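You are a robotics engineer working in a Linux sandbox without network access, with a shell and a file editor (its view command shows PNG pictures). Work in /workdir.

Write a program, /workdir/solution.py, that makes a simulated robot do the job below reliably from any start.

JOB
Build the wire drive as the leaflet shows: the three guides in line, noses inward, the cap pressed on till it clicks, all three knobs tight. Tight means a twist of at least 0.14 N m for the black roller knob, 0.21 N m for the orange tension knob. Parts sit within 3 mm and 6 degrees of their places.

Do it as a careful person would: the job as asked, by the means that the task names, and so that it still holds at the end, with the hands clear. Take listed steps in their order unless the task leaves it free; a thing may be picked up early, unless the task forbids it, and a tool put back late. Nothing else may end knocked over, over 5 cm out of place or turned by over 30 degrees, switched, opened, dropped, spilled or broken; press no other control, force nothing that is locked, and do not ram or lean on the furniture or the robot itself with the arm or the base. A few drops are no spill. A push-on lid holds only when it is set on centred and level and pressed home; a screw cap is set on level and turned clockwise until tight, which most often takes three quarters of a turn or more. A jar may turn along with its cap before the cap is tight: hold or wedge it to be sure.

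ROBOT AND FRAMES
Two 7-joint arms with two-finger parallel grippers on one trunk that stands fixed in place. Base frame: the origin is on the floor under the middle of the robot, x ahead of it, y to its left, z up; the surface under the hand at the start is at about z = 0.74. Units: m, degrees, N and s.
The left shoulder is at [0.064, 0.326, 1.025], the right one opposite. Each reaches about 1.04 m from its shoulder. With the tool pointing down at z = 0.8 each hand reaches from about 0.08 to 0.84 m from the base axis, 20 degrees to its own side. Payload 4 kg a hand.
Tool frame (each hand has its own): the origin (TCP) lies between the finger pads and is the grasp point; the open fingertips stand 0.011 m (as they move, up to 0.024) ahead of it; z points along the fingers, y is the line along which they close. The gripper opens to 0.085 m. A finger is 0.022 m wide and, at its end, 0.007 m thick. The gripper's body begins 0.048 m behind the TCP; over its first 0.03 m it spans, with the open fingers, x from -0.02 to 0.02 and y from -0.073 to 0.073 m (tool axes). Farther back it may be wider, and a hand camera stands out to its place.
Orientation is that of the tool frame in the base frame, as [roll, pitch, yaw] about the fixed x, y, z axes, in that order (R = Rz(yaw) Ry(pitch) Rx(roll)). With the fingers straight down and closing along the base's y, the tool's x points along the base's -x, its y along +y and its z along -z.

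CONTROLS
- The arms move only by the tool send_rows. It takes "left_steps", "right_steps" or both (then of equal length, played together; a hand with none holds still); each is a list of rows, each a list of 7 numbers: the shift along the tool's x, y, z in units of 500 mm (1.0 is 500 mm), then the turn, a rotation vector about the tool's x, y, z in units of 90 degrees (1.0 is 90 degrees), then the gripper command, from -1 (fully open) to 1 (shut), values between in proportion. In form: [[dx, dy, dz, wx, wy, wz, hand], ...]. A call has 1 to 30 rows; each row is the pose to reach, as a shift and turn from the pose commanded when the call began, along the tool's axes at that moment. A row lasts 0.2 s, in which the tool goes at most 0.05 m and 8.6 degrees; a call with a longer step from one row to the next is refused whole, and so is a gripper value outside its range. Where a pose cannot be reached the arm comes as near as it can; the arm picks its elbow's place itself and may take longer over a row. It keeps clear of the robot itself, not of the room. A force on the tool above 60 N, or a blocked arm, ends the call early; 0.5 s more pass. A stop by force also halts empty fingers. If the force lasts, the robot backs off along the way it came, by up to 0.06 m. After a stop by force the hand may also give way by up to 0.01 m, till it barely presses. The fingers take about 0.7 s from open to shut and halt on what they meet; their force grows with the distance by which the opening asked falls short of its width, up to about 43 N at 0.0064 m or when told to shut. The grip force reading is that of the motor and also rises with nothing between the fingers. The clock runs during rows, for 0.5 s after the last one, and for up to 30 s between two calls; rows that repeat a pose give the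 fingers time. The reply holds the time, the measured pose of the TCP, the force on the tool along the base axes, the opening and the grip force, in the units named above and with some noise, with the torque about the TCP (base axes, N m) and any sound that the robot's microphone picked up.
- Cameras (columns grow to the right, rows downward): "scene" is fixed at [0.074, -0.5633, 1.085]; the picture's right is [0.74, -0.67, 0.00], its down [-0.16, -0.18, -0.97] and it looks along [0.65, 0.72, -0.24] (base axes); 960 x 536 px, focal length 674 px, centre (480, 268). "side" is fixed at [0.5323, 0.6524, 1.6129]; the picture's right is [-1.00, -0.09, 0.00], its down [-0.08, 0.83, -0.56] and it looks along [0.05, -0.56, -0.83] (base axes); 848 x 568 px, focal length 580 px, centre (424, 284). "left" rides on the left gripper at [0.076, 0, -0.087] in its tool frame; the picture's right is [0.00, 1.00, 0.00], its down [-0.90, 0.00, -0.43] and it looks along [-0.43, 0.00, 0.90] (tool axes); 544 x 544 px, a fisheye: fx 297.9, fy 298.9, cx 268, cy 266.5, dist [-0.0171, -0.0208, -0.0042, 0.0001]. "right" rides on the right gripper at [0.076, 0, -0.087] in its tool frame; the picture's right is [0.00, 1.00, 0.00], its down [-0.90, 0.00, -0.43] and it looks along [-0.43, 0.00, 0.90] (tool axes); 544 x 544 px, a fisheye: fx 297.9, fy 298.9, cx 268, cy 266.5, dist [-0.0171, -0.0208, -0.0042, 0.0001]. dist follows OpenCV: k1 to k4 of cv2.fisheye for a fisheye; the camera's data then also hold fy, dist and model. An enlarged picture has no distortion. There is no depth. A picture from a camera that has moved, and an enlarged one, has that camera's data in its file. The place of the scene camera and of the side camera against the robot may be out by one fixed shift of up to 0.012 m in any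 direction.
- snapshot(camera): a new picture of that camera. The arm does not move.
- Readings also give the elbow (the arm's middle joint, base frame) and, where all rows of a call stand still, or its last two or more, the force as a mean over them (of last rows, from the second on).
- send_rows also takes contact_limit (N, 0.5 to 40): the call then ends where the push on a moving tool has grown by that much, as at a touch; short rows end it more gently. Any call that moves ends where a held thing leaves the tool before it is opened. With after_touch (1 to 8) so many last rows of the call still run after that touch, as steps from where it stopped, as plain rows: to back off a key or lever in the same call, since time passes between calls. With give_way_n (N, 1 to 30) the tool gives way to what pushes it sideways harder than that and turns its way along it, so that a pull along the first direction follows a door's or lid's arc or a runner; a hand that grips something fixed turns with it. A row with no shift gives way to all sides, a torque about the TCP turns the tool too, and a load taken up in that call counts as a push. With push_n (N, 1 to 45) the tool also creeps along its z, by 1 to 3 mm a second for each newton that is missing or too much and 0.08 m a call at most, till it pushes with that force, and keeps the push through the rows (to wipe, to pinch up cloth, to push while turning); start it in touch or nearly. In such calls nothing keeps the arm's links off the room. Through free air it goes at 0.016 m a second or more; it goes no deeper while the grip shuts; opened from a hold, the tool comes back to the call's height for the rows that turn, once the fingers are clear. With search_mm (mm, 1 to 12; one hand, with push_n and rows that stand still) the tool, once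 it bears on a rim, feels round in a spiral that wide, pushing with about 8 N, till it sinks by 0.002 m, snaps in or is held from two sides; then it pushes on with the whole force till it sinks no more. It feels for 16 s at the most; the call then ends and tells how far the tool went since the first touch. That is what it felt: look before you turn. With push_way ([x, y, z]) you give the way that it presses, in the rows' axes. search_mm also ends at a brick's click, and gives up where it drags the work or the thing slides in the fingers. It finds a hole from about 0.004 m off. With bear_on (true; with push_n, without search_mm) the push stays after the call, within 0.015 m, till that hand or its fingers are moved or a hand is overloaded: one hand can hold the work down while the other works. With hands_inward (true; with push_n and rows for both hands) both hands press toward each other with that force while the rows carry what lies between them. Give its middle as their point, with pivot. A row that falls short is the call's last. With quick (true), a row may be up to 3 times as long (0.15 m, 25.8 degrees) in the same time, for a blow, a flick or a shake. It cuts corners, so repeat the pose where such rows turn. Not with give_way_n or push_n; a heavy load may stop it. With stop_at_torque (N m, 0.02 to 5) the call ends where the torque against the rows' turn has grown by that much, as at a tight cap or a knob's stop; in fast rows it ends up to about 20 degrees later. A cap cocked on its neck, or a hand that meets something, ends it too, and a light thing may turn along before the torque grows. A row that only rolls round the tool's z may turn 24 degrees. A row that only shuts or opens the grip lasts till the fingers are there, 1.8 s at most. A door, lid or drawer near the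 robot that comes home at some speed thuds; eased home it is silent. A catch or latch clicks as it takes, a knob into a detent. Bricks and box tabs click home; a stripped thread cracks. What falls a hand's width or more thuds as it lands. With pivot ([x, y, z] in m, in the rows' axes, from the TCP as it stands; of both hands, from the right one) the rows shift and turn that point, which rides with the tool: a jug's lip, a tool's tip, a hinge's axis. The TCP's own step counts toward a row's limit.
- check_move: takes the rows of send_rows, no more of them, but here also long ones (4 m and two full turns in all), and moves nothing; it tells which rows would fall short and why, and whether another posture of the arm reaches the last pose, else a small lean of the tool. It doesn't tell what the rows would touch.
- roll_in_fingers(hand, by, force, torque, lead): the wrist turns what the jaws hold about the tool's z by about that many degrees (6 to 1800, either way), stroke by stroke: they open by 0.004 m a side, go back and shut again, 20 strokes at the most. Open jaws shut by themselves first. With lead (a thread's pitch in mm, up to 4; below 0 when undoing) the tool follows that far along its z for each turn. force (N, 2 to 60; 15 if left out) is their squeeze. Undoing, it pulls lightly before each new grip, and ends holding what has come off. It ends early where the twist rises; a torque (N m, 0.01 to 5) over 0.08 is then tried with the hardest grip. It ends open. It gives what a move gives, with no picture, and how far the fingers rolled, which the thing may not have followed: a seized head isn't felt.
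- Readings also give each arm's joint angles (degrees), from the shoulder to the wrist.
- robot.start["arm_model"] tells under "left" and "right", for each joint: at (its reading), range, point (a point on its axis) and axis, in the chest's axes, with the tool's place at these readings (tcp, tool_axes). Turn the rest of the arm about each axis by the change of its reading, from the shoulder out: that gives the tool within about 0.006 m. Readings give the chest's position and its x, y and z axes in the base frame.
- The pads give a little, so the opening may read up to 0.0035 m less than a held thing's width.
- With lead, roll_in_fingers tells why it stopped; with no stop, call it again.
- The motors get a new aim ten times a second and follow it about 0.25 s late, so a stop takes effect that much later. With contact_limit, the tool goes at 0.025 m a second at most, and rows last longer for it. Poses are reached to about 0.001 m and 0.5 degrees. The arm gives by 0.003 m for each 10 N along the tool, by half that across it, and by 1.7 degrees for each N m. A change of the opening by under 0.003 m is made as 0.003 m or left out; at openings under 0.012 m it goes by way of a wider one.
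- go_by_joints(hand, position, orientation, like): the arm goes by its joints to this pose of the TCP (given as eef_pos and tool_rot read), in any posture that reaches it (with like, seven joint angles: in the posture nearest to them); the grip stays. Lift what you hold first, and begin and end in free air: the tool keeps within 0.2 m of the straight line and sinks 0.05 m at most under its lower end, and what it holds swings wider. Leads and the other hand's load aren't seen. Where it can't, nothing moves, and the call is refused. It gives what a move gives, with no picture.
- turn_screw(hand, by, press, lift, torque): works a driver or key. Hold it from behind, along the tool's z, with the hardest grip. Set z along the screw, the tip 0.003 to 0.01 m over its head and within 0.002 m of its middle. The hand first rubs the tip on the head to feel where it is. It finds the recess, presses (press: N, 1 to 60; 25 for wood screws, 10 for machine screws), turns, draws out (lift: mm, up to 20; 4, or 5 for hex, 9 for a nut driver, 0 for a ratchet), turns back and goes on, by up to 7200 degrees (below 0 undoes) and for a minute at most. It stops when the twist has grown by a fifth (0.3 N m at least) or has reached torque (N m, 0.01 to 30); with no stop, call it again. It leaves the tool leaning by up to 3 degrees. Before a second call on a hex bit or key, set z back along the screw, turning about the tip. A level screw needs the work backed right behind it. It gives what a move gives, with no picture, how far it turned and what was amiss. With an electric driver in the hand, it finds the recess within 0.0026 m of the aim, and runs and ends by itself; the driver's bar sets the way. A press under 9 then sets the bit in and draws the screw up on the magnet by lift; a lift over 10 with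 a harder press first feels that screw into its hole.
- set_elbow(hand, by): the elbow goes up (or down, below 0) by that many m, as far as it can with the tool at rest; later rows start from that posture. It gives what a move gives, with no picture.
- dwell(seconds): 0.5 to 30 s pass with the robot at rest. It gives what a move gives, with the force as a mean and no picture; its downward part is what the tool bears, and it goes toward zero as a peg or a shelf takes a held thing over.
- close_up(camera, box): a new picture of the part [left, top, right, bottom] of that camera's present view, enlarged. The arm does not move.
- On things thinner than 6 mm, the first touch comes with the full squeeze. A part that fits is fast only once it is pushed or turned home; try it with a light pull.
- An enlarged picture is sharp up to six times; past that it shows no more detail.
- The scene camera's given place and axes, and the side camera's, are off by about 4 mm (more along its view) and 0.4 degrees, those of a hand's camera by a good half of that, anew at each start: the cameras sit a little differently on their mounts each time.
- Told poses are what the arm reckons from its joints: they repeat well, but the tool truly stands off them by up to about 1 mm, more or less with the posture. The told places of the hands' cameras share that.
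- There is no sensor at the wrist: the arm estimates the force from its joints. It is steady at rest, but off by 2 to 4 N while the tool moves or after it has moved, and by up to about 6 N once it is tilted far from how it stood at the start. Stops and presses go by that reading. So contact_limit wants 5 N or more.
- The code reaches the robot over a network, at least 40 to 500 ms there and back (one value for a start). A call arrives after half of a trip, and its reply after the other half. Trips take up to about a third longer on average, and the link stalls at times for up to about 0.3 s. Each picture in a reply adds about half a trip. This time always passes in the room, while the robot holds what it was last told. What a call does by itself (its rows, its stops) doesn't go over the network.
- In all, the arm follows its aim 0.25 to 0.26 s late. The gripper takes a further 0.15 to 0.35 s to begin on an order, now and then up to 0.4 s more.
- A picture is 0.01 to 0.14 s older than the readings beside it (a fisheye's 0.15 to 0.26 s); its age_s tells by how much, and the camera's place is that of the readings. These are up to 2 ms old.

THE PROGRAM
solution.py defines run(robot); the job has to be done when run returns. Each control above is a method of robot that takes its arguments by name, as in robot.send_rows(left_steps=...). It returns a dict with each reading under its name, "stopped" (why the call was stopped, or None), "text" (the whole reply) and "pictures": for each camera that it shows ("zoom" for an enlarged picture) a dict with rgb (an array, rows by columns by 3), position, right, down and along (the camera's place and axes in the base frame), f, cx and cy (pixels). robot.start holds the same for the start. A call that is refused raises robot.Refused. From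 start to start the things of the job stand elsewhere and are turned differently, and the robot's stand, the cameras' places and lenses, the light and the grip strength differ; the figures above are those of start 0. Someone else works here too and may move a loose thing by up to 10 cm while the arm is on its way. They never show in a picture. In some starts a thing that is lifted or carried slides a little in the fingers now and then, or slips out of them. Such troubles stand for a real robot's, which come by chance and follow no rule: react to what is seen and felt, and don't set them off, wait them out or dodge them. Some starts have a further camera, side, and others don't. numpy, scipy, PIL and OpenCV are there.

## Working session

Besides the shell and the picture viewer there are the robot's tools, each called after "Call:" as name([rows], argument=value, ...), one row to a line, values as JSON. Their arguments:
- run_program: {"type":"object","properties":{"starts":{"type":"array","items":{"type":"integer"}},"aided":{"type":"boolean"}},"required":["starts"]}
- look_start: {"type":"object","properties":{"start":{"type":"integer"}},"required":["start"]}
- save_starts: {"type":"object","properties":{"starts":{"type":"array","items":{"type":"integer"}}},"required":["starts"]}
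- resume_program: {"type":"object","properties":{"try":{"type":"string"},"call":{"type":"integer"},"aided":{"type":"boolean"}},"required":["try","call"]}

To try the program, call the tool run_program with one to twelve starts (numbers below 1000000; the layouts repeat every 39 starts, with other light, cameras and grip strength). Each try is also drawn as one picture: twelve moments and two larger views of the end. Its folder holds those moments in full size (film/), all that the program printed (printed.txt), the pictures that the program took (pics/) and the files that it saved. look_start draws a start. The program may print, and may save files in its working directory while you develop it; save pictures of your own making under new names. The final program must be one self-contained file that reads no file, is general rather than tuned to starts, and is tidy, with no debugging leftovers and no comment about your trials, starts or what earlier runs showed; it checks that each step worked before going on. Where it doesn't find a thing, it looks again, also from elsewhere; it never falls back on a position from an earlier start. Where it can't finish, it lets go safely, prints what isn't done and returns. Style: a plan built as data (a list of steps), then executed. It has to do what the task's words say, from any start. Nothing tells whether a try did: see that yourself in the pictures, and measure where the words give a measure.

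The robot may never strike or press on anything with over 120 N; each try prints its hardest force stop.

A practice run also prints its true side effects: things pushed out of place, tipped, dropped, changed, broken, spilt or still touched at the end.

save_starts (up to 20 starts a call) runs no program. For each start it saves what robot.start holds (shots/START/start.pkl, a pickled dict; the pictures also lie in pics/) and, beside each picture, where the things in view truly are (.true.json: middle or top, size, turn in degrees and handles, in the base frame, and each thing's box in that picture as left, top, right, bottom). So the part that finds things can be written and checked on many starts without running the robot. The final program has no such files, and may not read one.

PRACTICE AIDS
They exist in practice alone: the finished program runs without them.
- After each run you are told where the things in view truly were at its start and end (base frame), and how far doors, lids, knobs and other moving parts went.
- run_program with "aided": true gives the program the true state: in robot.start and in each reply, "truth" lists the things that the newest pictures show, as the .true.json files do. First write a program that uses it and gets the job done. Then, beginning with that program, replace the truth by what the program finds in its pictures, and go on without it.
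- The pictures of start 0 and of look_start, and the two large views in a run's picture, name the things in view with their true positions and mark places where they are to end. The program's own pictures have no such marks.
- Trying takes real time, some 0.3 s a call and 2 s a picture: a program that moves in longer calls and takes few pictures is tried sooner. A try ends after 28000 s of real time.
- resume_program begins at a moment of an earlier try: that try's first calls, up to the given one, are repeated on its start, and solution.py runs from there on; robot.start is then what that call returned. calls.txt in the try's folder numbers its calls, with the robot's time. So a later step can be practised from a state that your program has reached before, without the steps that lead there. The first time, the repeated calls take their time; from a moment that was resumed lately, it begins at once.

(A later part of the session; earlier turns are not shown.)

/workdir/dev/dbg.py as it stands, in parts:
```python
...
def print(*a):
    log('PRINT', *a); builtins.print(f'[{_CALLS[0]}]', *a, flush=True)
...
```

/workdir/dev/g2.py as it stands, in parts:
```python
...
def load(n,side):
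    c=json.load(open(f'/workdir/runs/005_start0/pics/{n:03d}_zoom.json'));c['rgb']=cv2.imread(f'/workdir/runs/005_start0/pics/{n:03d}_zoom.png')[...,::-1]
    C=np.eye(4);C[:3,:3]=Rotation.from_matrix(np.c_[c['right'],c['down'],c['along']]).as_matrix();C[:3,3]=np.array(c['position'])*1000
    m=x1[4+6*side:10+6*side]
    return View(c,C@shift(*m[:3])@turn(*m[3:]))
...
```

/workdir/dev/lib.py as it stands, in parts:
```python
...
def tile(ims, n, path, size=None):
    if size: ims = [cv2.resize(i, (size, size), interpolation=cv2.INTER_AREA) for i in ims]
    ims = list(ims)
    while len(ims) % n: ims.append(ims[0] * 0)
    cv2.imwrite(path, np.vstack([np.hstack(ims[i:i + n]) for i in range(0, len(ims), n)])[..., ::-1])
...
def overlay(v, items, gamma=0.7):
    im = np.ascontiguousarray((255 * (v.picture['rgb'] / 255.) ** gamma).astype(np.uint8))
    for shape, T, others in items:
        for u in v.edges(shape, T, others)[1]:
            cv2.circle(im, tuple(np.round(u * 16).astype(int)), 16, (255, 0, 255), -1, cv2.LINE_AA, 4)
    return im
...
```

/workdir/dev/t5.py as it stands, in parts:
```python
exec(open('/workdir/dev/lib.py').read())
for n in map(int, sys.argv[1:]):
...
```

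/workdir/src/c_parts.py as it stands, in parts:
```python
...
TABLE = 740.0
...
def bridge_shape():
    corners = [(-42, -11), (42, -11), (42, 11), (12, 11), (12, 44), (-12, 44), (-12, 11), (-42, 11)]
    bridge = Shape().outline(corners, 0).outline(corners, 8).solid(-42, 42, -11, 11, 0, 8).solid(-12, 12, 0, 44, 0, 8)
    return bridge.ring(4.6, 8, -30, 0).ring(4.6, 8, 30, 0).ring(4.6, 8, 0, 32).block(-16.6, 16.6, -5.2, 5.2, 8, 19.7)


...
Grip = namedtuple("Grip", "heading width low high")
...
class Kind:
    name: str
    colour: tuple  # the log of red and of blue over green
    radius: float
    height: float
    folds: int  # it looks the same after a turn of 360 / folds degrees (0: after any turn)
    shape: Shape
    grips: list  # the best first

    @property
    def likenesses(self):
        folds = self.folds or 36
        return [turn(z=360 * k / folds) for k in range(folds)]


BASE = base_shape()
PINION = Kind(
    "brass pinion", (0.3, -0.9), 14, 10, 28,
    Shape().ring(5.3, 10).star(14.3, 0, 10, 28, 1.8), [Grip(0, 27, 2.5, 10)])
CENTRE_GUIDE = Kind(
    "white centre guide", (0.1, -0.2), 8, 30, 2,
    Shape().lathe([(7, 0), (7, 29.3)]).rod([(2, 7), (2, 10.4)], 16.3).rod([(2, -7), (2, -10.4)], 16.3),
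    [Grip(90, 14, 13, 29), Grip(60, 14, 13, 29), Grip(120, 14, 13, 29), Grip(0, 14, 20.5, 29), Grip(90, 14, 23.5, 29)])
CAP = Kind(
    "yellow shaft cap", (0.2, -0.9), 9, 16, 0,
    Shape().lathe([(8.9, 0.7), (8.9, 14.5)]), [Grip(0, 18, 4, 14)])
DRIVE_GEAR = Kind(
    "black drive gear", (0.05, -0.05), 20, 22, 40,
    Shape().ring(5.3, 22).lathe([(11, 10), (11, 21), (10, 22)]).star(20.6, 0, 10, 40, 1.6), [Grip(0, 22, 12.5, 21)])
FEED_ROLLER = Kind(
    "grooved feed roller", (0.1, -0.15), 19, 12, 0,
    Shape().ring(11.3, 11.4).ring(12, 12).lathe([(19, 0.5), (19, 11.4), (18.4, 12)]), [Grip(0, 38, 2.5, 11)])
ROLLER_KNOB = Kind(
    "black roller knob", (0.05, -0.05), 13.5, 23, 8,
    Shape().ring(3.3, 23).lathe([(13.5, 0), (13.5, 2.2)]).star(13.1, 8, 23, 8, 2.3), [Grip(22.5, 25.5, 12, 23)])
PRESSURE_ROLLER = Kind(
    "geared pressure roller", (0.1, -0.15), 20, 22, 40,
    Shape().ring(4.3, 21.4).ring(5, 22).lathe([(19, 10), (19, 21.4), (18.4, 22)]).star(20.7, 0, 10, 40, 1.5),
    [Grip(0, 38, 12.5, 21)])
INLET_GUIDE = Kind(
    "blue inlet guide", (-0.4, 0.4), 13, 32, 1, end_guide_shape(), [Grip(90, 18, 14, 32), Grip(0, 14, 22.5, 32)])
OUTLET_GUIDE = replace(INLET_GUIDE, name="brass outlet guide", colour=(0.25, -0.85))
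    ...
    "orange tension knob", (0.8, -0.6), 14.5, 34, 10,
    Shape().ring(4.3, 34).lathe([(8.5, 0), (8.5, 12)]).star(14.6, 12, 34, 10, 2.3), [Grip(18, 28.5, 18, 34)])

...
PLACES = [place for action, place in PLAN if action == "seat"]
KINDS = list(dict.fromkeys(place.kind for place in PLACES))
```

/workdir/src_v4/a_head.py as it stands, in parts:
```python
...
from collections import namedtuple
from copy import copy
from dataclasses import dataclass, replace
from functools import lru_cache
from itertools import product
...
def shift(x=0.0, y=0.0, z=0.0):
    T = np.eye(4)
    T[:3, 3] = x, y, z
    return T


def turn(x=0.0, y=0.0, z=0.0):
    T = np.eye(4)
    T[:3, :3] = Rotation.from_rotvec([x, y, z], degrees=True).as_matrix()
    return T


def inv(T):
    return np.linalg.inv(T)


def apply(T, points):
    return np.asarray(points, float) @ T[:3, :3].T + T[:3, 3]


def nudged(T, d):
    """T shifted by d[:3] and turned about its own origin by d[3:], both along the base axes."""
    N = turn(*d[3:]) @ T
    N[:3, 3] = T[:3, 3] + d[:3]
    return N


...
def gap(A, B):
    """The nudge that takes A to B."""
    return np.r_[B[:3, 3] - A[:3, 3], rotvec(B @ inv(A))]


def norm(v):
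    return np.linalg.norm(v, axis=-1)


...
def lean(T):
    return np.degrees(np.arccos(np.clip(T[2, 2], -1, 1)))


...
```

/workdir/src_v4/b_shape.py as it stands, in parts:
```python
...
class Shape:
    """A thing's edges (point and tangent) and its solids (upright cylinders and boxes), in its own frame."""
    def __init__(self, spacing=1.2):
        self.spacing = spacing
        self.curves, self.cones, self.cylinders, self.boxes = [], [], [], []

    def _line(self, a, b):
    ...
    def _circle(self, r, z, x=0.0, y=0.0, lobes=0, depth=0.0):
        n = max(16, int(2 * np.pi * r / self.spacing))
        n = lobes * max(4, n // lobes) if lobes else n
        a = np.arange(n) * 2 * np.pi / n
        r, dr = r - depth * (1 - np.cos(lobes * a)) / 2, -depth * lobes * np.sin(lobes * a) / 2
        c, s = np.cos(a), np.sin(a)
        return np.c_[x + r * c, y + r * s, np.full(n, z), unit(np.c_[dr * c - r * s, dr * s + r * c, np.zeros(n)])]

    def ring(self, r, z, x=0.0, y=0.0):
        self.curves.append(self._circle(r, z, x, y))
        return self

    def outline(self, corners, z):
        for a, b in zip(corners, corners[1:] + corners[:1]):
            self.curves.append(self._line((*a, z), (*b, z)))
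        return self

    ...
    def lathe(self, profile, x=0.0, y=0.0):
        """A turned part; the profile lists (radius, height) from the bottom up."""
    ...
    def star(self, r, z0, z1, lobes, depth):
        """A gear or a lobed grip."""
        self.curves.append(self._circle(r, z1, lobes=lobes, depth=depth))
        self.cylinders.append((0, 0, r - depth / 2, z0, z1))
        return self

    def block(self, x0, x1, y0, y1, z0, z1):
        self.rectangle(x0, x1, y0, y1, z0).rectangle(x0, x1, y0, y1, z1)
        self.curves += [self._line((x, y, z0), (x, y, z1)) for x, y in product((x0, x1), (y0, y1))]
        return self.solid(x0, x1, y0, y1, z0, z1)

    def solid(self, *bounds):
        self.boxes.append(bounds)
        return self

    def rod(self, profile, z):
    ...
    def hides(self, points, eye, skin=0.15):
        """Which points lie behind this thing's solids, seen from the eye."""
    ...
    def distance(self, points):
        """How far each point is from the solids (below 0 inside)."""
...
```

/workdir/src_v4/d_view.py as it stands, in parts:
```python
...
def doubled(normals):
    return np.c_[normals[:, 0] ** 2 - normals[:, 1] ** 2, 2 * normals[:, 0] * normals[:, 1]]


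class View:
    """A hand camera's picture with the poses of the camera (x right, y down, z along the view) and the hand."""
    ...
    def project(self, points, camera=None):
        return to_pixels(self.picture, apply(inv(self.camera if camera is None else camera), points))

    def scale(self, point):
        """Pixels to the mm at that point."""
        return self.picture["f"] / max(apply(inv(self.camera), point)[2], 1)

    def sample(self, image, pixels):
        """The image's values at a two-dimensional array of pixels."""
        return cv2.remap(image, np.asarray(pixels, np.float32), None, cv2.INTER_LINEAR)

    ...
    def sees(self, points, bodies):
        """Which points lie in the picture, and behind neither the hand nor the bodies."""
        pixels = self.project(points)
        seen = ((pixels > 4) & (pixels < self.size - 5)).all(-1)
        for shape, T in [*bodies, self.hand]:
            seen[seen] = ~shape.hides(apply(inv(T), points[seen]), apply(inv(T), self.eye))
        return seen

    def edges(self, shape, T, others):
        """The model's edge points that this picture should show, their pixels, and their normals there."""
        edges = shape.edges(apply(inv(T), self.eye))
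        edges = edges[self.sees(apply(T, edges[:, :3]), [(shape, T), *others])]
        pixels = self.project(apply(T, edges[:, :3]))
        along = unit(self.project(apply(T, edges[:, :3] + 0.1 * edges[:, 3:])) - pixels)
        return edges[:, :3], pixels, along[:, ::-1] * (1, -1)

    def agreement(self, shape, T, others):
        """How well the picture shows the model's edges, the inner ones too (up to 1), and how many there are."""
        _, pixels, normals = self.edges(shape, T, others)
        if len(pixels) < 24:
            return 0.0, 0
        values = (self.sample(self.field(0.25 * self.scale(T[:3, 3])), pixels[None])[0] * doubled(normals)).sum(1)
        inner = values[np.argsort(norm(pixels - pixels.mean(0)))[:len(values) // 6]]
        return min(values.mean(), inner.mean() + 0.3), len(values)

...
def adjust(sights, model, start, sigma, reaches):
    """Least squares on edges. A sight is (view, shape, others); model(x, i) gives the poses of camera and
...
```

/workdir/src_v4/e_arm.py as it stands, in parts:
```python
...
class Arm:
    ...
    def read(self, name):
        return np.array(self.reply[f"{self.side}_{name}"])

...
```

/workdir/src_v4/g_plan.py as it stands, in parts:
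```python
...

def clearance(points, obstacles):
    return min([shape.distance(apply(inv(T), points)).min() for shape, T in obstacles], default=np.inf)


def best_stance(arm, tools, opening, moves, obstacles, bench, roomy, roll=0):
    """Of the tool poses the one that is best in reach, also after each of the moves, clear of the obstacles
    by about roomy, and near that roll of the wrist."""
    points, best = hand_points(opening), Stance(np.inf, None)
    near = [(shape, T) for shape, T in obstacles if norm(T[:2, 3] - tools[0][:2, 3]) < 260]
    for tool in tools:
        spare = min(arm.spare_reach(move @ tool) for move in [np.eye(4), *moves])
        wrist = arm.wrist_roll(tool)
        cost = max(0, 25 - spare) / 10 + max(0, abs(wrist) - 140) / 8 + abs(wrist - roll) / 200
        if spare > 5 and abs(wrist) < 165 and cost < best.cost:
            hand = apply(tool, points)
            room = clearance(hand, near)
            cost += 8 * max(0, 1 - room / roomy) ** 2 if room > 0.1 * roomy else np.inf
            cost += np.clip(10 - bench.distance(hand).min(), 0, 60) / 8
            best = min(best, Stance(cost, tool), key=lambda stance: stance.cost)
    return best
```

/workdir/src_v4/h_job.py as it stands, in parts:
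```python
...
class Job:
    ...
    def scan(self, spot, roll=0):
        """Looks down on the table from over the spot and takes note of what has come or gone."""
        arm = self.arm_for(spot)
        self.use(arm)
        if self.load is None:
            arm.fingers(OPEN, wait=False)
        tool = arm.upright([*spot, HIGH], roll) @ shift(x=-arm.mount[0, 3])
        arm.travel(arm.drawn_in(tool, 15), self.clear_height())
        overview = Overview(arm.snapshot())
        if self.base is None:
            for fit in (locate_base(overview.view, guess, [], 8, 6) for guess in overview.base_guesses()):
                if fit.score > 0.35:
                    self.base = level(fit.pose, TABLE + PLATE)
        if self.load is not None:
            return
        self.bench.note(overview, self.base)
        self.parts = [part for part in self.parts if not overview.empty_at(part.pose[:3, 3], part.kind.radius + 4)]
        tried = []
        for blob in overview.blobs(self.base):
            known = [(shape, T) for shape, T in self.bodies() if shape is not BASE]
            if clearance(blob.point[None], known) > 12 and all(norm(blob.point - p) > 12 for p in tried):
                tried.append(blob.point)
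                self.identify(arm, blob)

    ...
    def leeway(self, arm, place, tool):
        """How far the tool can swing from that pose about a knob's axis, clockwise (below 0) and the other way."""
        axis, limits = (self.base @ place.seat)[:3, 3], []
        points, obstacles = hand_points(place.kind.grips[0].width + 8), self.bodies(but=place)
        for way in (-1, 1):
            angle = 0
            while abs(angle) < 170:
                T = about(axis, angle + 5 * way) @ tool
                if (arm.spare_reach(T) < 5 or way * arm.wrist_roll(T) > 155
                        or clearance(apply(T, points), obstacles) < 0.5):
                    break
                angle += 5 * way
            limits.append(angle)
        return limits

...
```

```bash
cd /workdir && python3 - <<'E'
import re
p='src/b_shape.py'; s=open(p).read()
s=s.replace("""        self.curves, self.cones, self.cylinders, self.boxes = [], [], [], []
""","""        self.curves, self.cones, self.cylinders, self.boxes, self.stars = [], [], [], [], []
""")
s=s.replace("""    def outline(self, corners, z):""","""    def bore(self, r, z1, x=0.0, y=0.0):
        return self.ring(r, 0, x, y).ring(r, z1, x, y)

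    def outline(self, corners, z):""")
s=s.replace("""        self.curves.append(self._circle(r, z1, lobes=lobes, depth=depth))
        self.cylinders.append((0, 0, r - depth / 2, z0, z1))
        return self
""","""        self.curves.append(self._circle(r, z1, lobes=lobes, depth=depth))
        self.cylinders.append((0, 0, r - depth / 2, z0, z1))
        self.stars.append((self.curves[-1], [(r - depth / 2, z0), (r - depth / 2, z1)]))
        return self

    def smoothed(self):
        \"\"\"A copy with the teeth or lobes evened out.\"\"\"
        plain = deepcopy(self)
        for curve, profile in plain.stars:
            plain.curves = [other for other in plain.curves if other is not curve]
            plain.lathe(profile)
        return plain
""")
s=s.replace("""    @property
    def middle(self):
        return np.vstack(self.curves)[:, :3].mean(0)
""","""    @property
    def points(self):
        return np.vstack(self.curves)[:, :3]

    @property
    def middle(self):
        return self.points.mean(0)
""")
open(p,'w').write(s)
p='src/a_head.py'; s=open(p).read()
s=s.replace("from copy import copy\n","from copy import copy, deepcopy\n").replace("from functools import lru_cache","from functools import cached_property, lru_cache")
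open(p,'w').write(s)
p='src/c_parts.py'; s=open(p).read()
s=s.replace("bridge.ring(4.6, 8, -30, 0).ring(4.6, 8, 30, 0).ring(4.6, 8, 0, 32)","bridge.bore(4.6, 8, -30, 0).bore(4.6, 8, 30, 0).bore(4.6, 8, 0, 32)")
s=s.replace("Shape().ring(5.3, 10).star","Shape().bore(5.3, 10).star")
s=s.replace("Shape().lathe([(7, 0), (7, 29.3)])","Shape().ring(3.5, 0).lathe([(7, 0), (7, 29.3)])")
s=s.replace("Shape().lathe([(8.9, 0.7), (8.9, 14.5)])","Shape().ring(5.2, 0).lathe([(8.9, 0.7), (8.9, 14.5)])")
s=s.replace("Shape().ring(5.3, 22).lathe","Shape().bore(5.3, 22).lathe")
s=s.replace("Shape().ring(11.3, 11.4).ring(12, 12).lathe","Shape().ring(11.3, 11.4).bore(12, 12).lathe")
s=s.replace("Shape().ring(3.3, 23).lathe([(13.5, 0), (13.5, 2.2)])","Shape().bore(3.3, 23).ring(7.7, 0).lathe([(13.5, 0), (13.5, 2.2)])")
s=s.replace("Shape().ring(4.3, 21.4).ring(5, 22)","Shape().bore(4.3, 21.4).ring(5, 22)")
s=s.replace("Shape().ring(4.3, 34)","Shape().bore(4.3, 34)")
s=s.replace("""    grips: list  # the best first

""","""    grips: list  # the best first
    reversible: bool = False  # it is the same upside down

    @cached_property
    def plain(self):
        return self.shape.smoothed()

    @property
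    def centre(self):
        return np.r_[self.shape.middle[:2], self.height / 2]

    @property
    def flip(self):
        return shift(z=self.height) @ turn(x=180)

""")
s=s.replace("[Grip(0, 27, 2.5, 10)])","[Grip(0, 27, 2.5, 10)], True)").replace("[Grip(0, 38, 2.5, 11)])","[Grip(0, 38, 2.5, 11)], True)").replace("Grip(0, 14, 22.5, 32)])","Grip(0, 14, 22.5, 32)], True)")
open(p,'w').write(s)
E
cat > src/d_wstray.py <<'E'
# ---------------------------------------------------------------- finding a fallen part

Sighting = namedtuple("Sighting", "score pose")


def attitudes(kind, step=15):
    """All the ways in which a part can lie, with its centre at the origin."""
    for tilt in range(0, (90 if kind.reversible else 180) + 1, step):
        n = max(1, round(360 / step * np.sin(np.radians(tilt))))
        for k, spin in product(range(n), range(0, 360, step) if kind.folds == 1 else (0,)):
            yield turn(z=360 * k / n) @ turn(y=tilt) @ turn(z=spin) @ shift(*-kind.centre)


def lattice(low, high, step):
    return np.array(list(product(*(np.arange(a, b + 0.1, step) for a, b in zip(low, high)))))


def sweep(views, shape, turns, spots, step):
    """Tries each of the turns at all of the spots, in all views at once; gives the best spot for each."""
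    middle, maps = spots.mean(0), []
    for view in views:
        pace = 0.6 * step * view.scale(middle)
        cells, index = np.unique(np.round((view.project(spots) - view.project(middle)) / pace), axis=0,
                                 return_inverse=True)
        maps.append((view, view.field(1.2 * pace), np.float32(cells * pace)[:, None], index.ravel()))
    for T in turns:
        scores = np.zeros(len(spots))
        for view, field, cells, index in maps:
            _, pixels, normals = view.edges(shape, shift(*middle) @ T, [], cut=False)
            every = slice(None, None, 1 + len(pixels) // 100)
            values = view.sample(field, np.float32(pixels[every]) + cells).reshape(len(cells), -1)
            scores += (values @ np.float32(doubled(normals[every])).ravel())[index] / len(pixels[every])
        yield Sighting(scores.max() / len(views), shift(*spots[scores.argmax()]) @ T)


def coloured(views, kind, points):
    """Which points look like that kind of part in all views but one."""
    votes = 0
    for view in views:
        log = view.sample(cv2.GaussianBlur(view.log, (0, 0), view.scale(points.mean(0))), view.project(points)[None])[0]
        votes += norm(log[:, [0, 2]] - log[:, [1]] - kind.colour) < 0.45
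    return votes >= len(views) - 1


def settled(views, kind, T, others):
    """The pose near T that fits all views best, and how well; nothing is worth a pose inside other things."""
    shape, centre = kind.plain, shift(*kind.centre)

    def model(x, i):
        return views[i].camera, nudged(T @ centre, x) @ inv(centre)

    x = adjust([(view, shape, others) for view in views], model, np.zeros(6), (4, 4, 4, 12, 12, 12), (3, 2, 1.4, 1))
    pose = model(x, 0)[1]
    scores, counts = np.array([view.agreement(shape, pose, others, 0.6) for view in views]).T
    core = apply(pose, kind.centre + 0.8 * (shape.points - kind.centre))
    inside = np.mean(distances(core, others) < 0)
    return Sighting(scores @ counts / (counts.sum() + 60) * (inside < 0.45), pose)


def find_fallen(views, kind, region, others):
    """The best sighting of a part that lies in any attitude, with its centre at one of the region's points."""
    step, found = max(3.0, kind.radius / 8), []
    region = region[distances(region, others) > 1]
    region = region[coloured(views, kind, region)]
    while len(region) > 8:
        middle = region[np.argmax([(norm(region - p) < 20).sum() for p in region])]
        spots = lattice(middle - 27, middle + 27, step)
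        spots = spots[(distances(spots, others) > 1) & (spots[:, 2] > TABLE + 3)]
        rough = sorted(sweep(views, kind.plain, attitudes(kind), spots, step), key=lambda s: -s.score)
        found += [settled(views, kind, pose, others) for _, pose in rough[:8]]
        region = region[abs(region - middle).max(1) > 22]
    return max(found, key=lambda s: s.score, default=Sighting(0.0, None))


E
python3 - <<'E'
p='/workdir/src/d_view.py'; s=open(p).read()
s=s.replace('''    def edges(self, shape, T, others):
        """The model's edge points that this picture should show, their pixels, and their normals there."""
        edges = shape.edges(apply(inv(T), self.eye))
        edges = edges[self.sees(apply(T, edges[:, :3]), [(shape, T), *others])]
''','''    def edges(self, shape, T, others, cut=True):
        """The model's edge points that this picture should show, their pixels, and their normals there."""
        eye = apply(inv(T), self.eye)
        edges = shape.edges(eye)
        edges = edges[~shape.hides(edges[:, :3], eye)]
        edges = edges[self.sees(apply(T, edges[:, :3]), others)] if cut else edges
''')
s=s.replace("def agreement(self, shape, T, others):","def agreement(self, shape, T, others, blur=0.25):").replace("self.field(0.25 * self.scale","self.field(blur * self.scale")
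open(p,'w').write(s)
p='/workdir/src/g_plan.py'; s=open(p).read()
s=s.replace('''def clearance(points, obstacles):
    return min([shape.distance(apply(inv(T), points)).min() for shape, T in obstacles], default=np.inf)


''','')
s=s.replace("clearance(hand, near)","distances(hand, near).min()")
open(p,'w').write(s)
p='/workdir/src/b_shape.py'; s=open(p).read()
s=s.rstrip()+'''


def distances(points, bodies):
    """How far each point is from the nearest of the bodies; a body is a shape and its pose."""
    return np.min([np.full(len(points), np.inf)] + [shape.distance(apply(inv(T), points)) for shape, T in bodies], 0)


'''
open(p,'w').write(s)
p='/workdir/src/h_job.py'; s=open(p).read()
s=s.replace("clearance(blob.point[None], known) > 12","distances(blob.point[None], known)[0] > 12").replace("clearance(apply(T, points), obstacles) < 0.5","distances(apply(T, points), obstacles).min() < 0.5")
open(p,'w').write(s)
E
cat > dev/s1.py <<'E'
exec(open('/workdir/dev/lib.py').read())
cv2.setNumThreads(1)
KN = {k.name: k for k in KINDS}
def case(f):
    d = pickle.load(open(f,'rb'))
    views = [View(p, t, m, 85) for p, t, m in d['views']]
    others = [(BASE, d['base'])] + [(p.kind.shape, d['base'] @ p.seat) for p in PLACES[:d['seated']]] + [(KN[n].shape, T) for n, T in d['parts']]
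    c = np.array(d['truth']['centre']) * 1000
    if c[2] > 800: region = apply(d['base'], lattice((-95, -65, 5), (95, 70, 55), 6))
    else: m = d['pts'].mean(0); region = lattice((m[0] - 20, m[1] - 20, TABLE + 5), (m[0] + 20, m[1] + 20, TABLE + 25), 5)
    return d, views, others, region, c
def one(f):
    d, views, others, region, c = case(f); kind = KN[d['kind']]; t0 = time.time()
    s = find_fallen(views, kind, region, others)
    tag = f[14:-4].replace('017_start','').replace('/stray','')
    if s.pose is None: return f"{tag} {d['kind']} none"
    tile([overlay(v, [(kind.plain, s.pose, others)]) for v in views], 3, f'/tmp/s_{tag}.jpg')
    return f"{tag} {d['kind'][-13:]} {'B' if c[2]>800 else 'T'} score {s.score:.2f} tilt {lean(s.pose):.0f}/{d['truth']['tilt']} err {apply(s.pose, kind.centre) - c} {time.time()-t0:.0f}s"
if __name__ == '__main__':
    from multiprocessing import Pool
    fs = sorted(glob.glob('/workdir/runs/017_*/stray_*.pkl'))
    if len(sys.argv) > 1: fs = [f for f in fs if f[14:-4].replace('017_start','').replace('/stray','') in sys.argv[1:]]
    for r in Pool(2).imap(one, fs): print(r, flush=True)
E
export OMP_NUM_THREADS=1 OPENBLAS_NUM_THREADS=1; timeout 570 python3 dev/s1.py
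```

```text
0_00 brass pinion B score 0.63 tilt 8/0 err [ 0.13 -0.45 -0.35] 2s
0_01  centre guide B score 0.51 tilt 89/90 err [ 0.92  0.01 -0.89] 96s
0_02 low shaft cap T score 0.51 tilt 11/88 err [0.12 0.61 0.32] 2s
0_03 ck drive gear T score 0.34 tilt 150/0 err [-4.62  3.56 -6.77] 6s
1_00 ck drive gear T score 0.17 tilt 134/128 err [-22.51  17.23 763.94] 6s
1_01 ck drive gear B score 0.47 tilt 90/90 err [-0.51  0.17 -1.46] 108s
1_02 d feed roller B score 0.74 tilt 42/138 err [-0.07 -0.94 -0.43] 78s
1_03 d feed roller T score 0.85 tilt 18/161 err [-0.59  0.54 -3.72] 3s
12_01 essure roller B score 0.61 tilt 86/86 err [-0.52  0.1   0.2 ] 119s
12_02 e inlet guide T score 0.73 tilt 89/90 err [ 7.29  0.87 -1.33] 19s
12_03  outlet guide T score 0.64 tilt 91/90 err [-8.12 -1.73 -0.93] 17s
15_00 e inlet guide T score 0.71 tilt 71/70 err [-4.39  6.34  0.06] 17s
15_01  outlet guide B score 0.57 tilt 88/90 err [-7.37  1.18  0.68] 100s
15_02 essure bridge T score 0.85 tilt 164/163 err [ 8.   -2.47  1.89] 45s
15_03  tension knob T score 0.29 tilt 89/180 err [27.27  3.1  -4.2 ] 2s
16_01  tension knob B score 0.48 tilt 4/0 err [-0.67 -1.24 -1.23] 2s
19_00  centre guide T score 0.54 tilt 89/90 err [ 0.14  0.08 -0.38] 5s<string>:601: RuntimeWarning: Mean of empty slice.
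numpy/_core/_methods.py:136: RuntimeWarning: invalid value encountered in divide
  ret = um.true_divide(
multiprocessing.pool.RemoteTraceback: 
"""
Traceback (most recent call last):
  File "/workdir/dev/s1.py", line 14, in one
    s = find_fallen(views, kind, region, others)
  File "<string>", line 625, in find_fallen
  File "<string>", line 601, in coloured
cv2.error: OpenCV(4.12.0) /io/opencv/modules/imgproc/src/smooth.dispatch.cpp:293: error: (-215:Assertion failed) ksize.width > 0 && ksize.width % 2 == 1 && ksize.height > 0 && ksize.height % 2 == 1 in function 'createGaussianKernels'

"""

The above exception was the direct cause of the following exception:

Traceback (most recent call last):
  File "/workdir/dev/s1.py", line 23, in <module>
    for r in Pool(2).imap(one, fs): print(r, flush=True)
             ~~~~~~~~~~~~^^^^^^^^^
cv2.error: OpenCV(4.12.0) /io/opencv/modules/imgproc/src/smooth.dispatch.cpp:293: error: (-215:Assertion failed) ksize.width > 0 && ksize.width % 2 == 1 && ksize.height > 0 && ksize.height % 2 == 1 in function 'createGaussianKernels'
```

```bash
cd /workdir && W=1200 python3 - <<'E'
import cv2, numpy as np
ims=[cv2.resize(cv2.imread(f'/tmp/s_{t}.jpg'),(1260,420),interpolation=cv2.INTER_AREA) for t in ('0_02','0_03','15_03')]
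cv2.imwrite('/tmp/a.png',np.vstack(ims))
E
```

```text
(no output)
```

View /tmp/a.png

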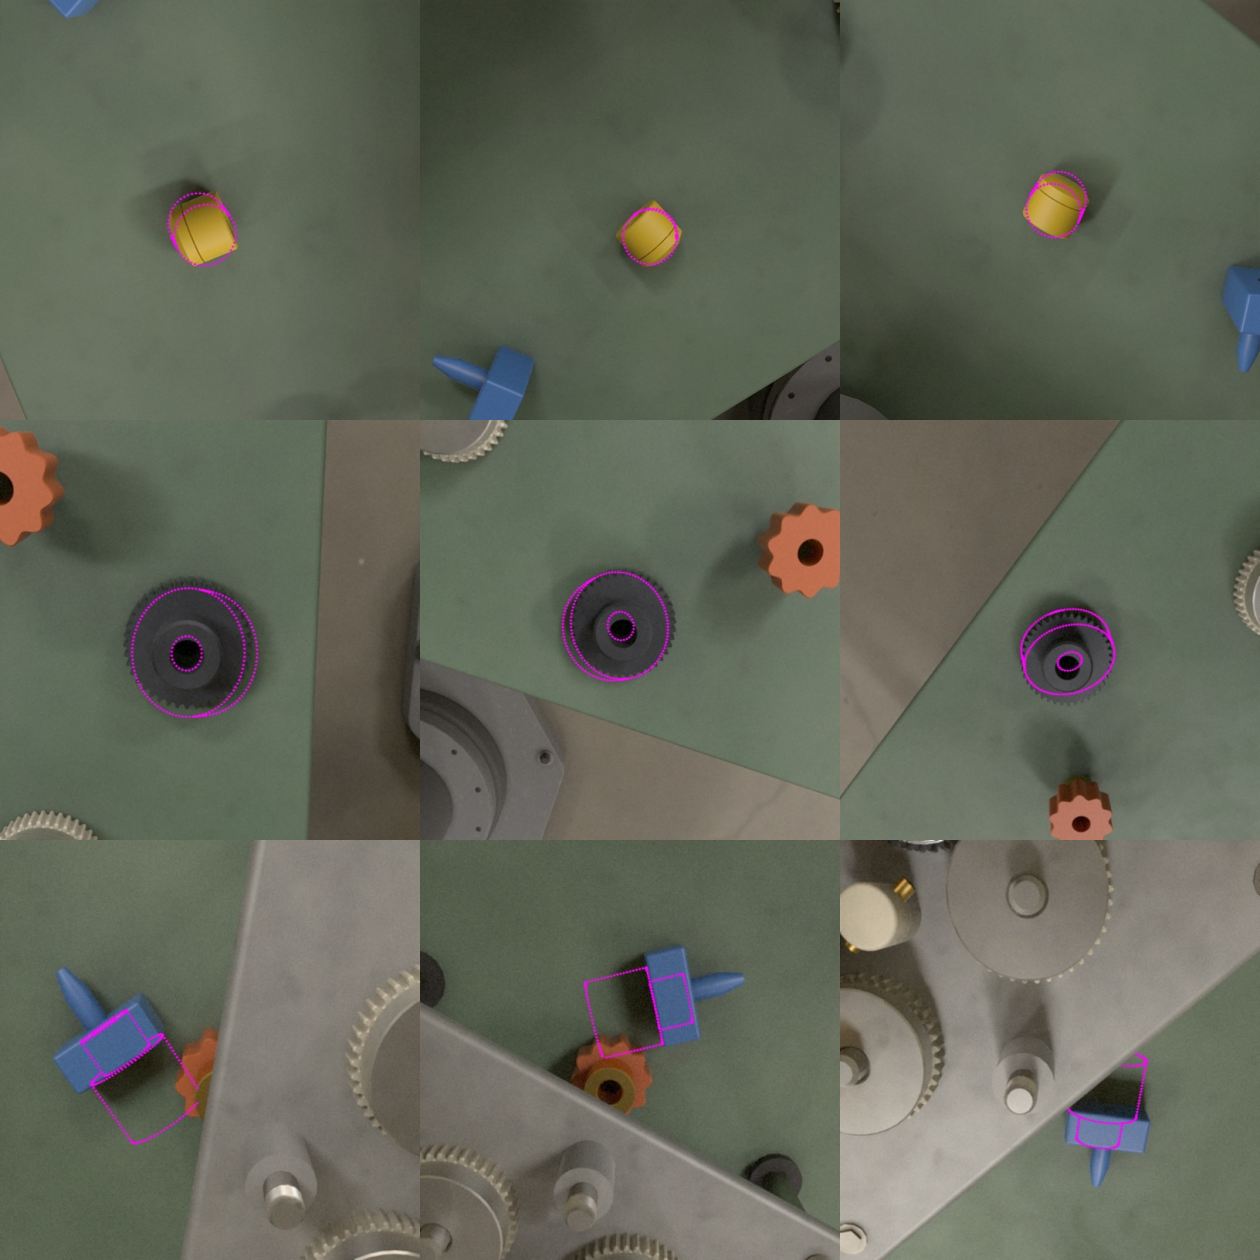

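```bash
cd /workdir && cat > /tmp/c.py <<'E'
exec(open('/workdir/dev/s1.py').read().split("def one")[0])
ims=[]
for f in ('017_start0/stray_02','017_start19/stray_01'):
    d, views, others, region, c = case(f'/workdir/runs/{f}.pkl')
    for v in views:
        u = v.project(c); s = v.scale(c)
        M = np.array([[20/s,0,200-20/s*u[0]],[0,20/s*1,200-20/s*u[1]]])
        M[:, :2] *= 0.7; M[:,2] = 200 - M[0,0]*u
        ims.append(cv2.warpAffine(v.picture['rgb'], M, (400,400), flags=cv2.INTER_CUBIC))
tile(ims,3,'/tmp/a.png')
E
python3 /tmp/c.py
```

```text
(no output)
```

View /tmp/a.png

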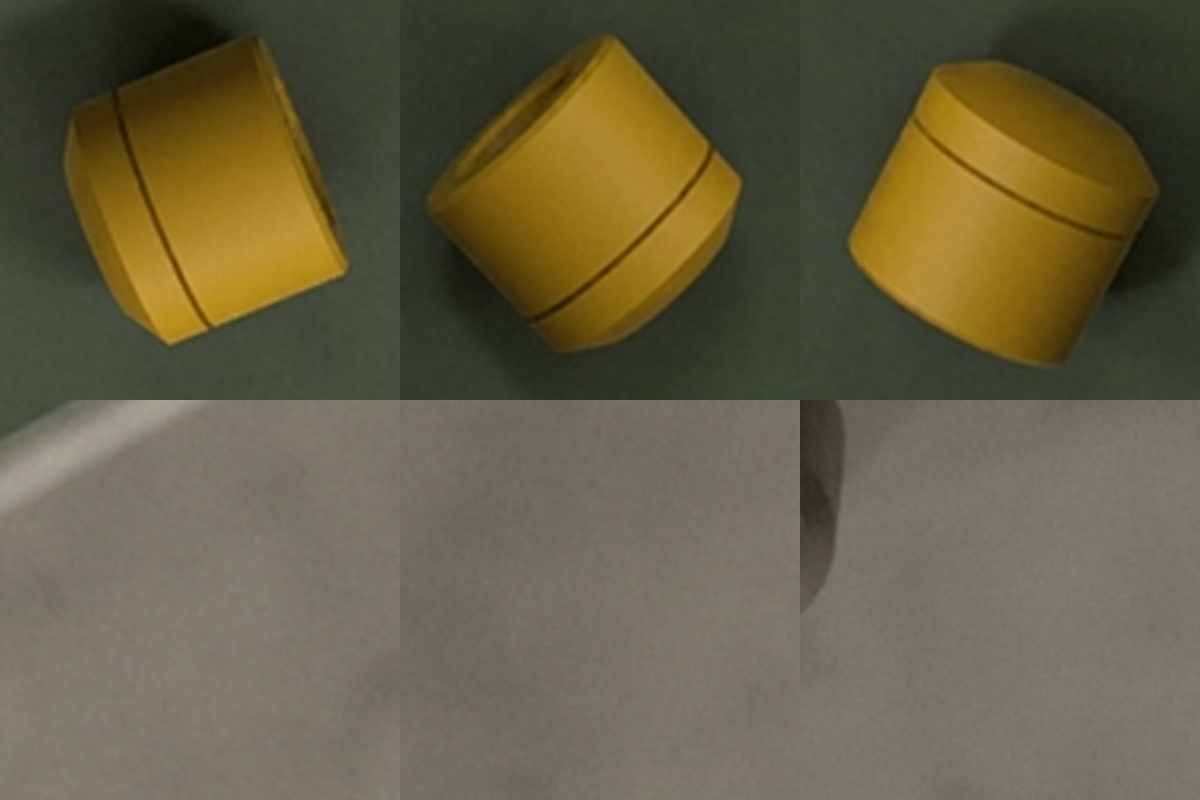

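```bash
cd /workdir && sed -i 's/Shape().ring(5.2, 0).lathe(\[(8.9, 0.7), (8.9, 14.5)\])/Shape().ring(5.2, 0).ring(8.9, 11.1).lathe([(8.9, 0.7), (8.9, 14.5)])/' src/c_parts.py && python3 - <<'E'
p='/workdir/src/d_wstray.py'; s=open(p).read()
a=s.index('def coloured')
s=s[:a]+'''def coloured(views, kind, points):
    """Which points look like that kind of part in all views but one."""
    votes = 0
    for view in views:
        log = view.sample(cv2.GaussianBlur(view.log, (0, 0), 3), view.project(points)[None])[0]
        votes += norm(log[:, [0, 2]] - log[:, [1]] - kind.colour) < 0.45
    return votes >= len(views) - 1


def settled(views, kind, T, others):
    """The pose near T that fits all views best, and how well; a pose inside other things is worth nothing."""
    shape, centre = kind.plain, shift(*kind.centre)

    def model(x, i):
        return views[i].camera, nudged(T @ centre, x) @ inv(centre)

    x = adjust([(view, shape, others) for view in views], model, np.zeros(6), (4, 4, 4, 12, 12, 12), (3, 2, 1.4, 1))
    pose, blur = model(x, 0)[1], 1.5 if kind.folds > 2 else 0.6
    scores, counts = np.array([view.agreement(shape, pose, others, blur) for view in views]).T
    core = apply(pose, kind.centre + 0.8 * (shape.points - kind.centre))
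    possible = np.mean(distances(core, others) < 0) < 0.45 and core[:, 2].min() > TABLE - 1
    return Sighting(scores @ counts / (counts.sum() + 60) * possible, pose)


def find_fallen(views, kind, region, others):
    """The best sighting of a part that lies in any attitude, with its centre at one of the region's points."""
    step, found = np.clip(kind.radius / 4.5, 2, 4), []
    region = region[(distances(region, others) > 1) & coloured(views, kind, region)]
    while len(region) > 8:
        middle = region[np.argmax([(norm(region - p) < 20).sum() for p in region])]
        spots = lattice(middle - 27, middle + 27, step)
        spots = spots[(distances(spots, others) > 1) & (spots[:, 2] > TABLE + 3)]
        tried = []
        for _, pose in sorted(sweep(views, kind.plain, attitudes(kind), spots, step), key=lambda s: -s.score):
            if len(tried) < 10 and all(norm(pose[:3, 2] - T[:3, 2]) > 0.4 or norm(gap(pose, T)[:3]) > 12 for T in tried):
                tried.append(pose)
        found += [settled(views, kind, pose, others) for pose in tried]
        region = region[abs(region - middle).max(1) > 22]
    return max(found, key=lambda s: s.score, default=Sighting(0.0, None))


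'''
open(p,'w').write(s)
p='/workdir/dev/s1.py'; s=open(p).read()
s=s.replace("""    s = find_fallen(views, kind, region, others)
""","""    ALL.clear(); s = find_fallen(views, kind, region, others)
    ce = lambda T: apply(T, kind.centre)
    far = max([r.score for r in ALL if norm(ce(r.pose) - ce(s.pose)) > 15], default=0)
    oth = max([r.score for r in ALL if norm(ce(r.pose) - ce(s.pose)) < 15 and (abs if kind.reversible else float)(r.pose[:3,2] @ s.pose[:3,2]) < 0.8], default=0)
""").replace("score {s.score:.2f}","score {s.score:.2f} far {far:.2f} other {oth:.2f}").replace("def one(f):","""ALL = []; _s = settled
def settled(*a):
    ALL.append(_s(*a)); return ALL[-1]
def one(f):""")
open(p,'w').write(s)
E
export OMP_NUM_THREADS=1 OPENBLAS_NUM_THREADS=1; timeout 575 python3 dev/s1.py
```

```text
0_00 brass pinion B score 0.66 far 0.41 other 0.32 tilt 8/0 err [ 0.12 -0.46 -0.31] 4s
0_01  centre guide B score 0.46 far 0.38 other 0.33 tilt 89/90 err [ 0.92 -0.01 -0.96] 153s
0_02 low shaft cap T score 0.54 far 0.00 other 0.52 tilt 8/88 err [-0.24  0.84 -2.81] 2s
0_03 ck drive gear T score 0.67 far 0.00 other 0.00 tilt 7/0 err [ 0.3   0.56 -1.22] 5s
1_00 ck drive gear T score 0.21 far 0.17 other 0.19 tilt 165/128 err [-26.5   17.14 756.49] 5s
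1_01 ck drive gear B score 0.43 far 0.37 other 0.28 tilt 90/90 err [-0.55  0.15 -1.39] 92s
1_02 d feed roller B score 0.74 far 0.52 other 0.53 tilt 42/138 err [-0.05 -0.91 -0.59] 69s
1_03 d feed roller T score 0.86 far 0.00 other 0.00 tilt 19/161 err [-0.55  0.47 -3.21] 3s
12_01 essure roller B score 0.55 far 0.49 other 0.42 tilt 86/86 err [-0.54  0.11  0.2 ] 102s
12_02 e inlet guide T score 0.73 far 0.32 other 0.00 tilt 89/90 err [ 7.3   0.88 -1.33] 17s
12_03  outlet guide T score 0.64 far 0.00 other 0.32 tilt 91/90 err [-8.12 -1.73 -0.96] 17s
15_00 e inlet guide T score 0.70 far 0.00 other 0.48 tilt 71/70 err [-4.38  6.35  0.1 ] 16s
15_01  outlet guide B score 0.57 far 0.34 other 0.41 tilt 91/90 err [-7.35  1.31  0.82] 93s
15_02 essure bridge T score 0.86 far 0.31 other 0.45 tilt 163/163 err [ 8.19 -2.46  1.66] 62s
15_03  tension knob T score 0.27 far 0.17 other 0.24 tilt 98/180 err [37.   -0.06 -2.86] 2s
16_01  tension knob B score 0.51 far 0.00 other 0.39 tilt 4/0 err [-0.71 -1.24 -1.25] 2s
19_00  centre guide T score 0.32 far 0.00 other 0.31 tilt 109/90 err [ 0.57 -0.16  2.  ] 9s
19_01 yellow shaft cap none
19_02 ck drive gear B score 0.72 far 0.38 other 0.61 tilt 128/129 err [-0.1   0.26 -0.16] 101s
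19_03 ck drive gear T score 0.70 far 0.00 other 0.00 tilt 2/0 err [-0.16 -0.18 -0.8 ] 5s
19_04 d feed roller T score 0.45 far 0.19 other 0.18 tilt 81/90 err [-1.04  2.1   0.48] 4s
19_05 d feed roller T score 0.89 far 0.00 other 0.00 tilt 3/0 err [ 0.03 -0.28 -0.46] 4s
19_06 k roller knob T score 0.63 far 0.00 other 0.00 tilt 1/0 err [-0.63 -0.08  0.77] 6s
19_07 k roller knob T score 0.65 far 0.00 other 0.00 tilt 1/0 err [-0.36  0.27  0.43] 6s
19_08 essure roller T score 0.73 far 0.00 other 0.70 tilt 168/180 err [-1.44 -1.89  0.3 ] 6s
19_09 essure roller T score 0.65 far 0.00 other 0.58 tilt 1/0 err [ 0.33 -0.28 -1.05] 6s
2_00 d feed roller B score 0.75 far 0.58 other 0.57 tilt 1/180 err [-0.04  0.41 -0.43] 76s
2_01 d feed roller B score 0.75 far 0.56 other 0.57 tilt 1/163 err [-13.17  82.55  -5.49] 74s
2_02 k roller knob B score 0.57 far 0.53 other 0.48 tilt 153/157 err [0.03 1.08 0.48] 107s
2_03 k roller knob T score 0.75 far 0.00 other 0.69 tilt 178/180 err [-0.76  0.22  0.85] 2s
2_04 essure roller T score 0.67 far 0.00 other 0.00 tilt 4/0 err [ 0.86 -0.66 -1.29] 6s
```

```bash
cd /workdir && cat > dev/st.py <<'E'
import cv2, numpy as np, sys
ims=[cv2.resize(cv2.imread(f'/tmp/s_{t}.jpg'),(1350,450),interpolation=cv2.INTER_AREA) for t in sys.argv[1:]]
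cv2.imwrite('/tmp/a.png',np.vstack(ims))
E
python3 dev/st.py 0_01 1_01 12_01
```

```text
(no output)
```

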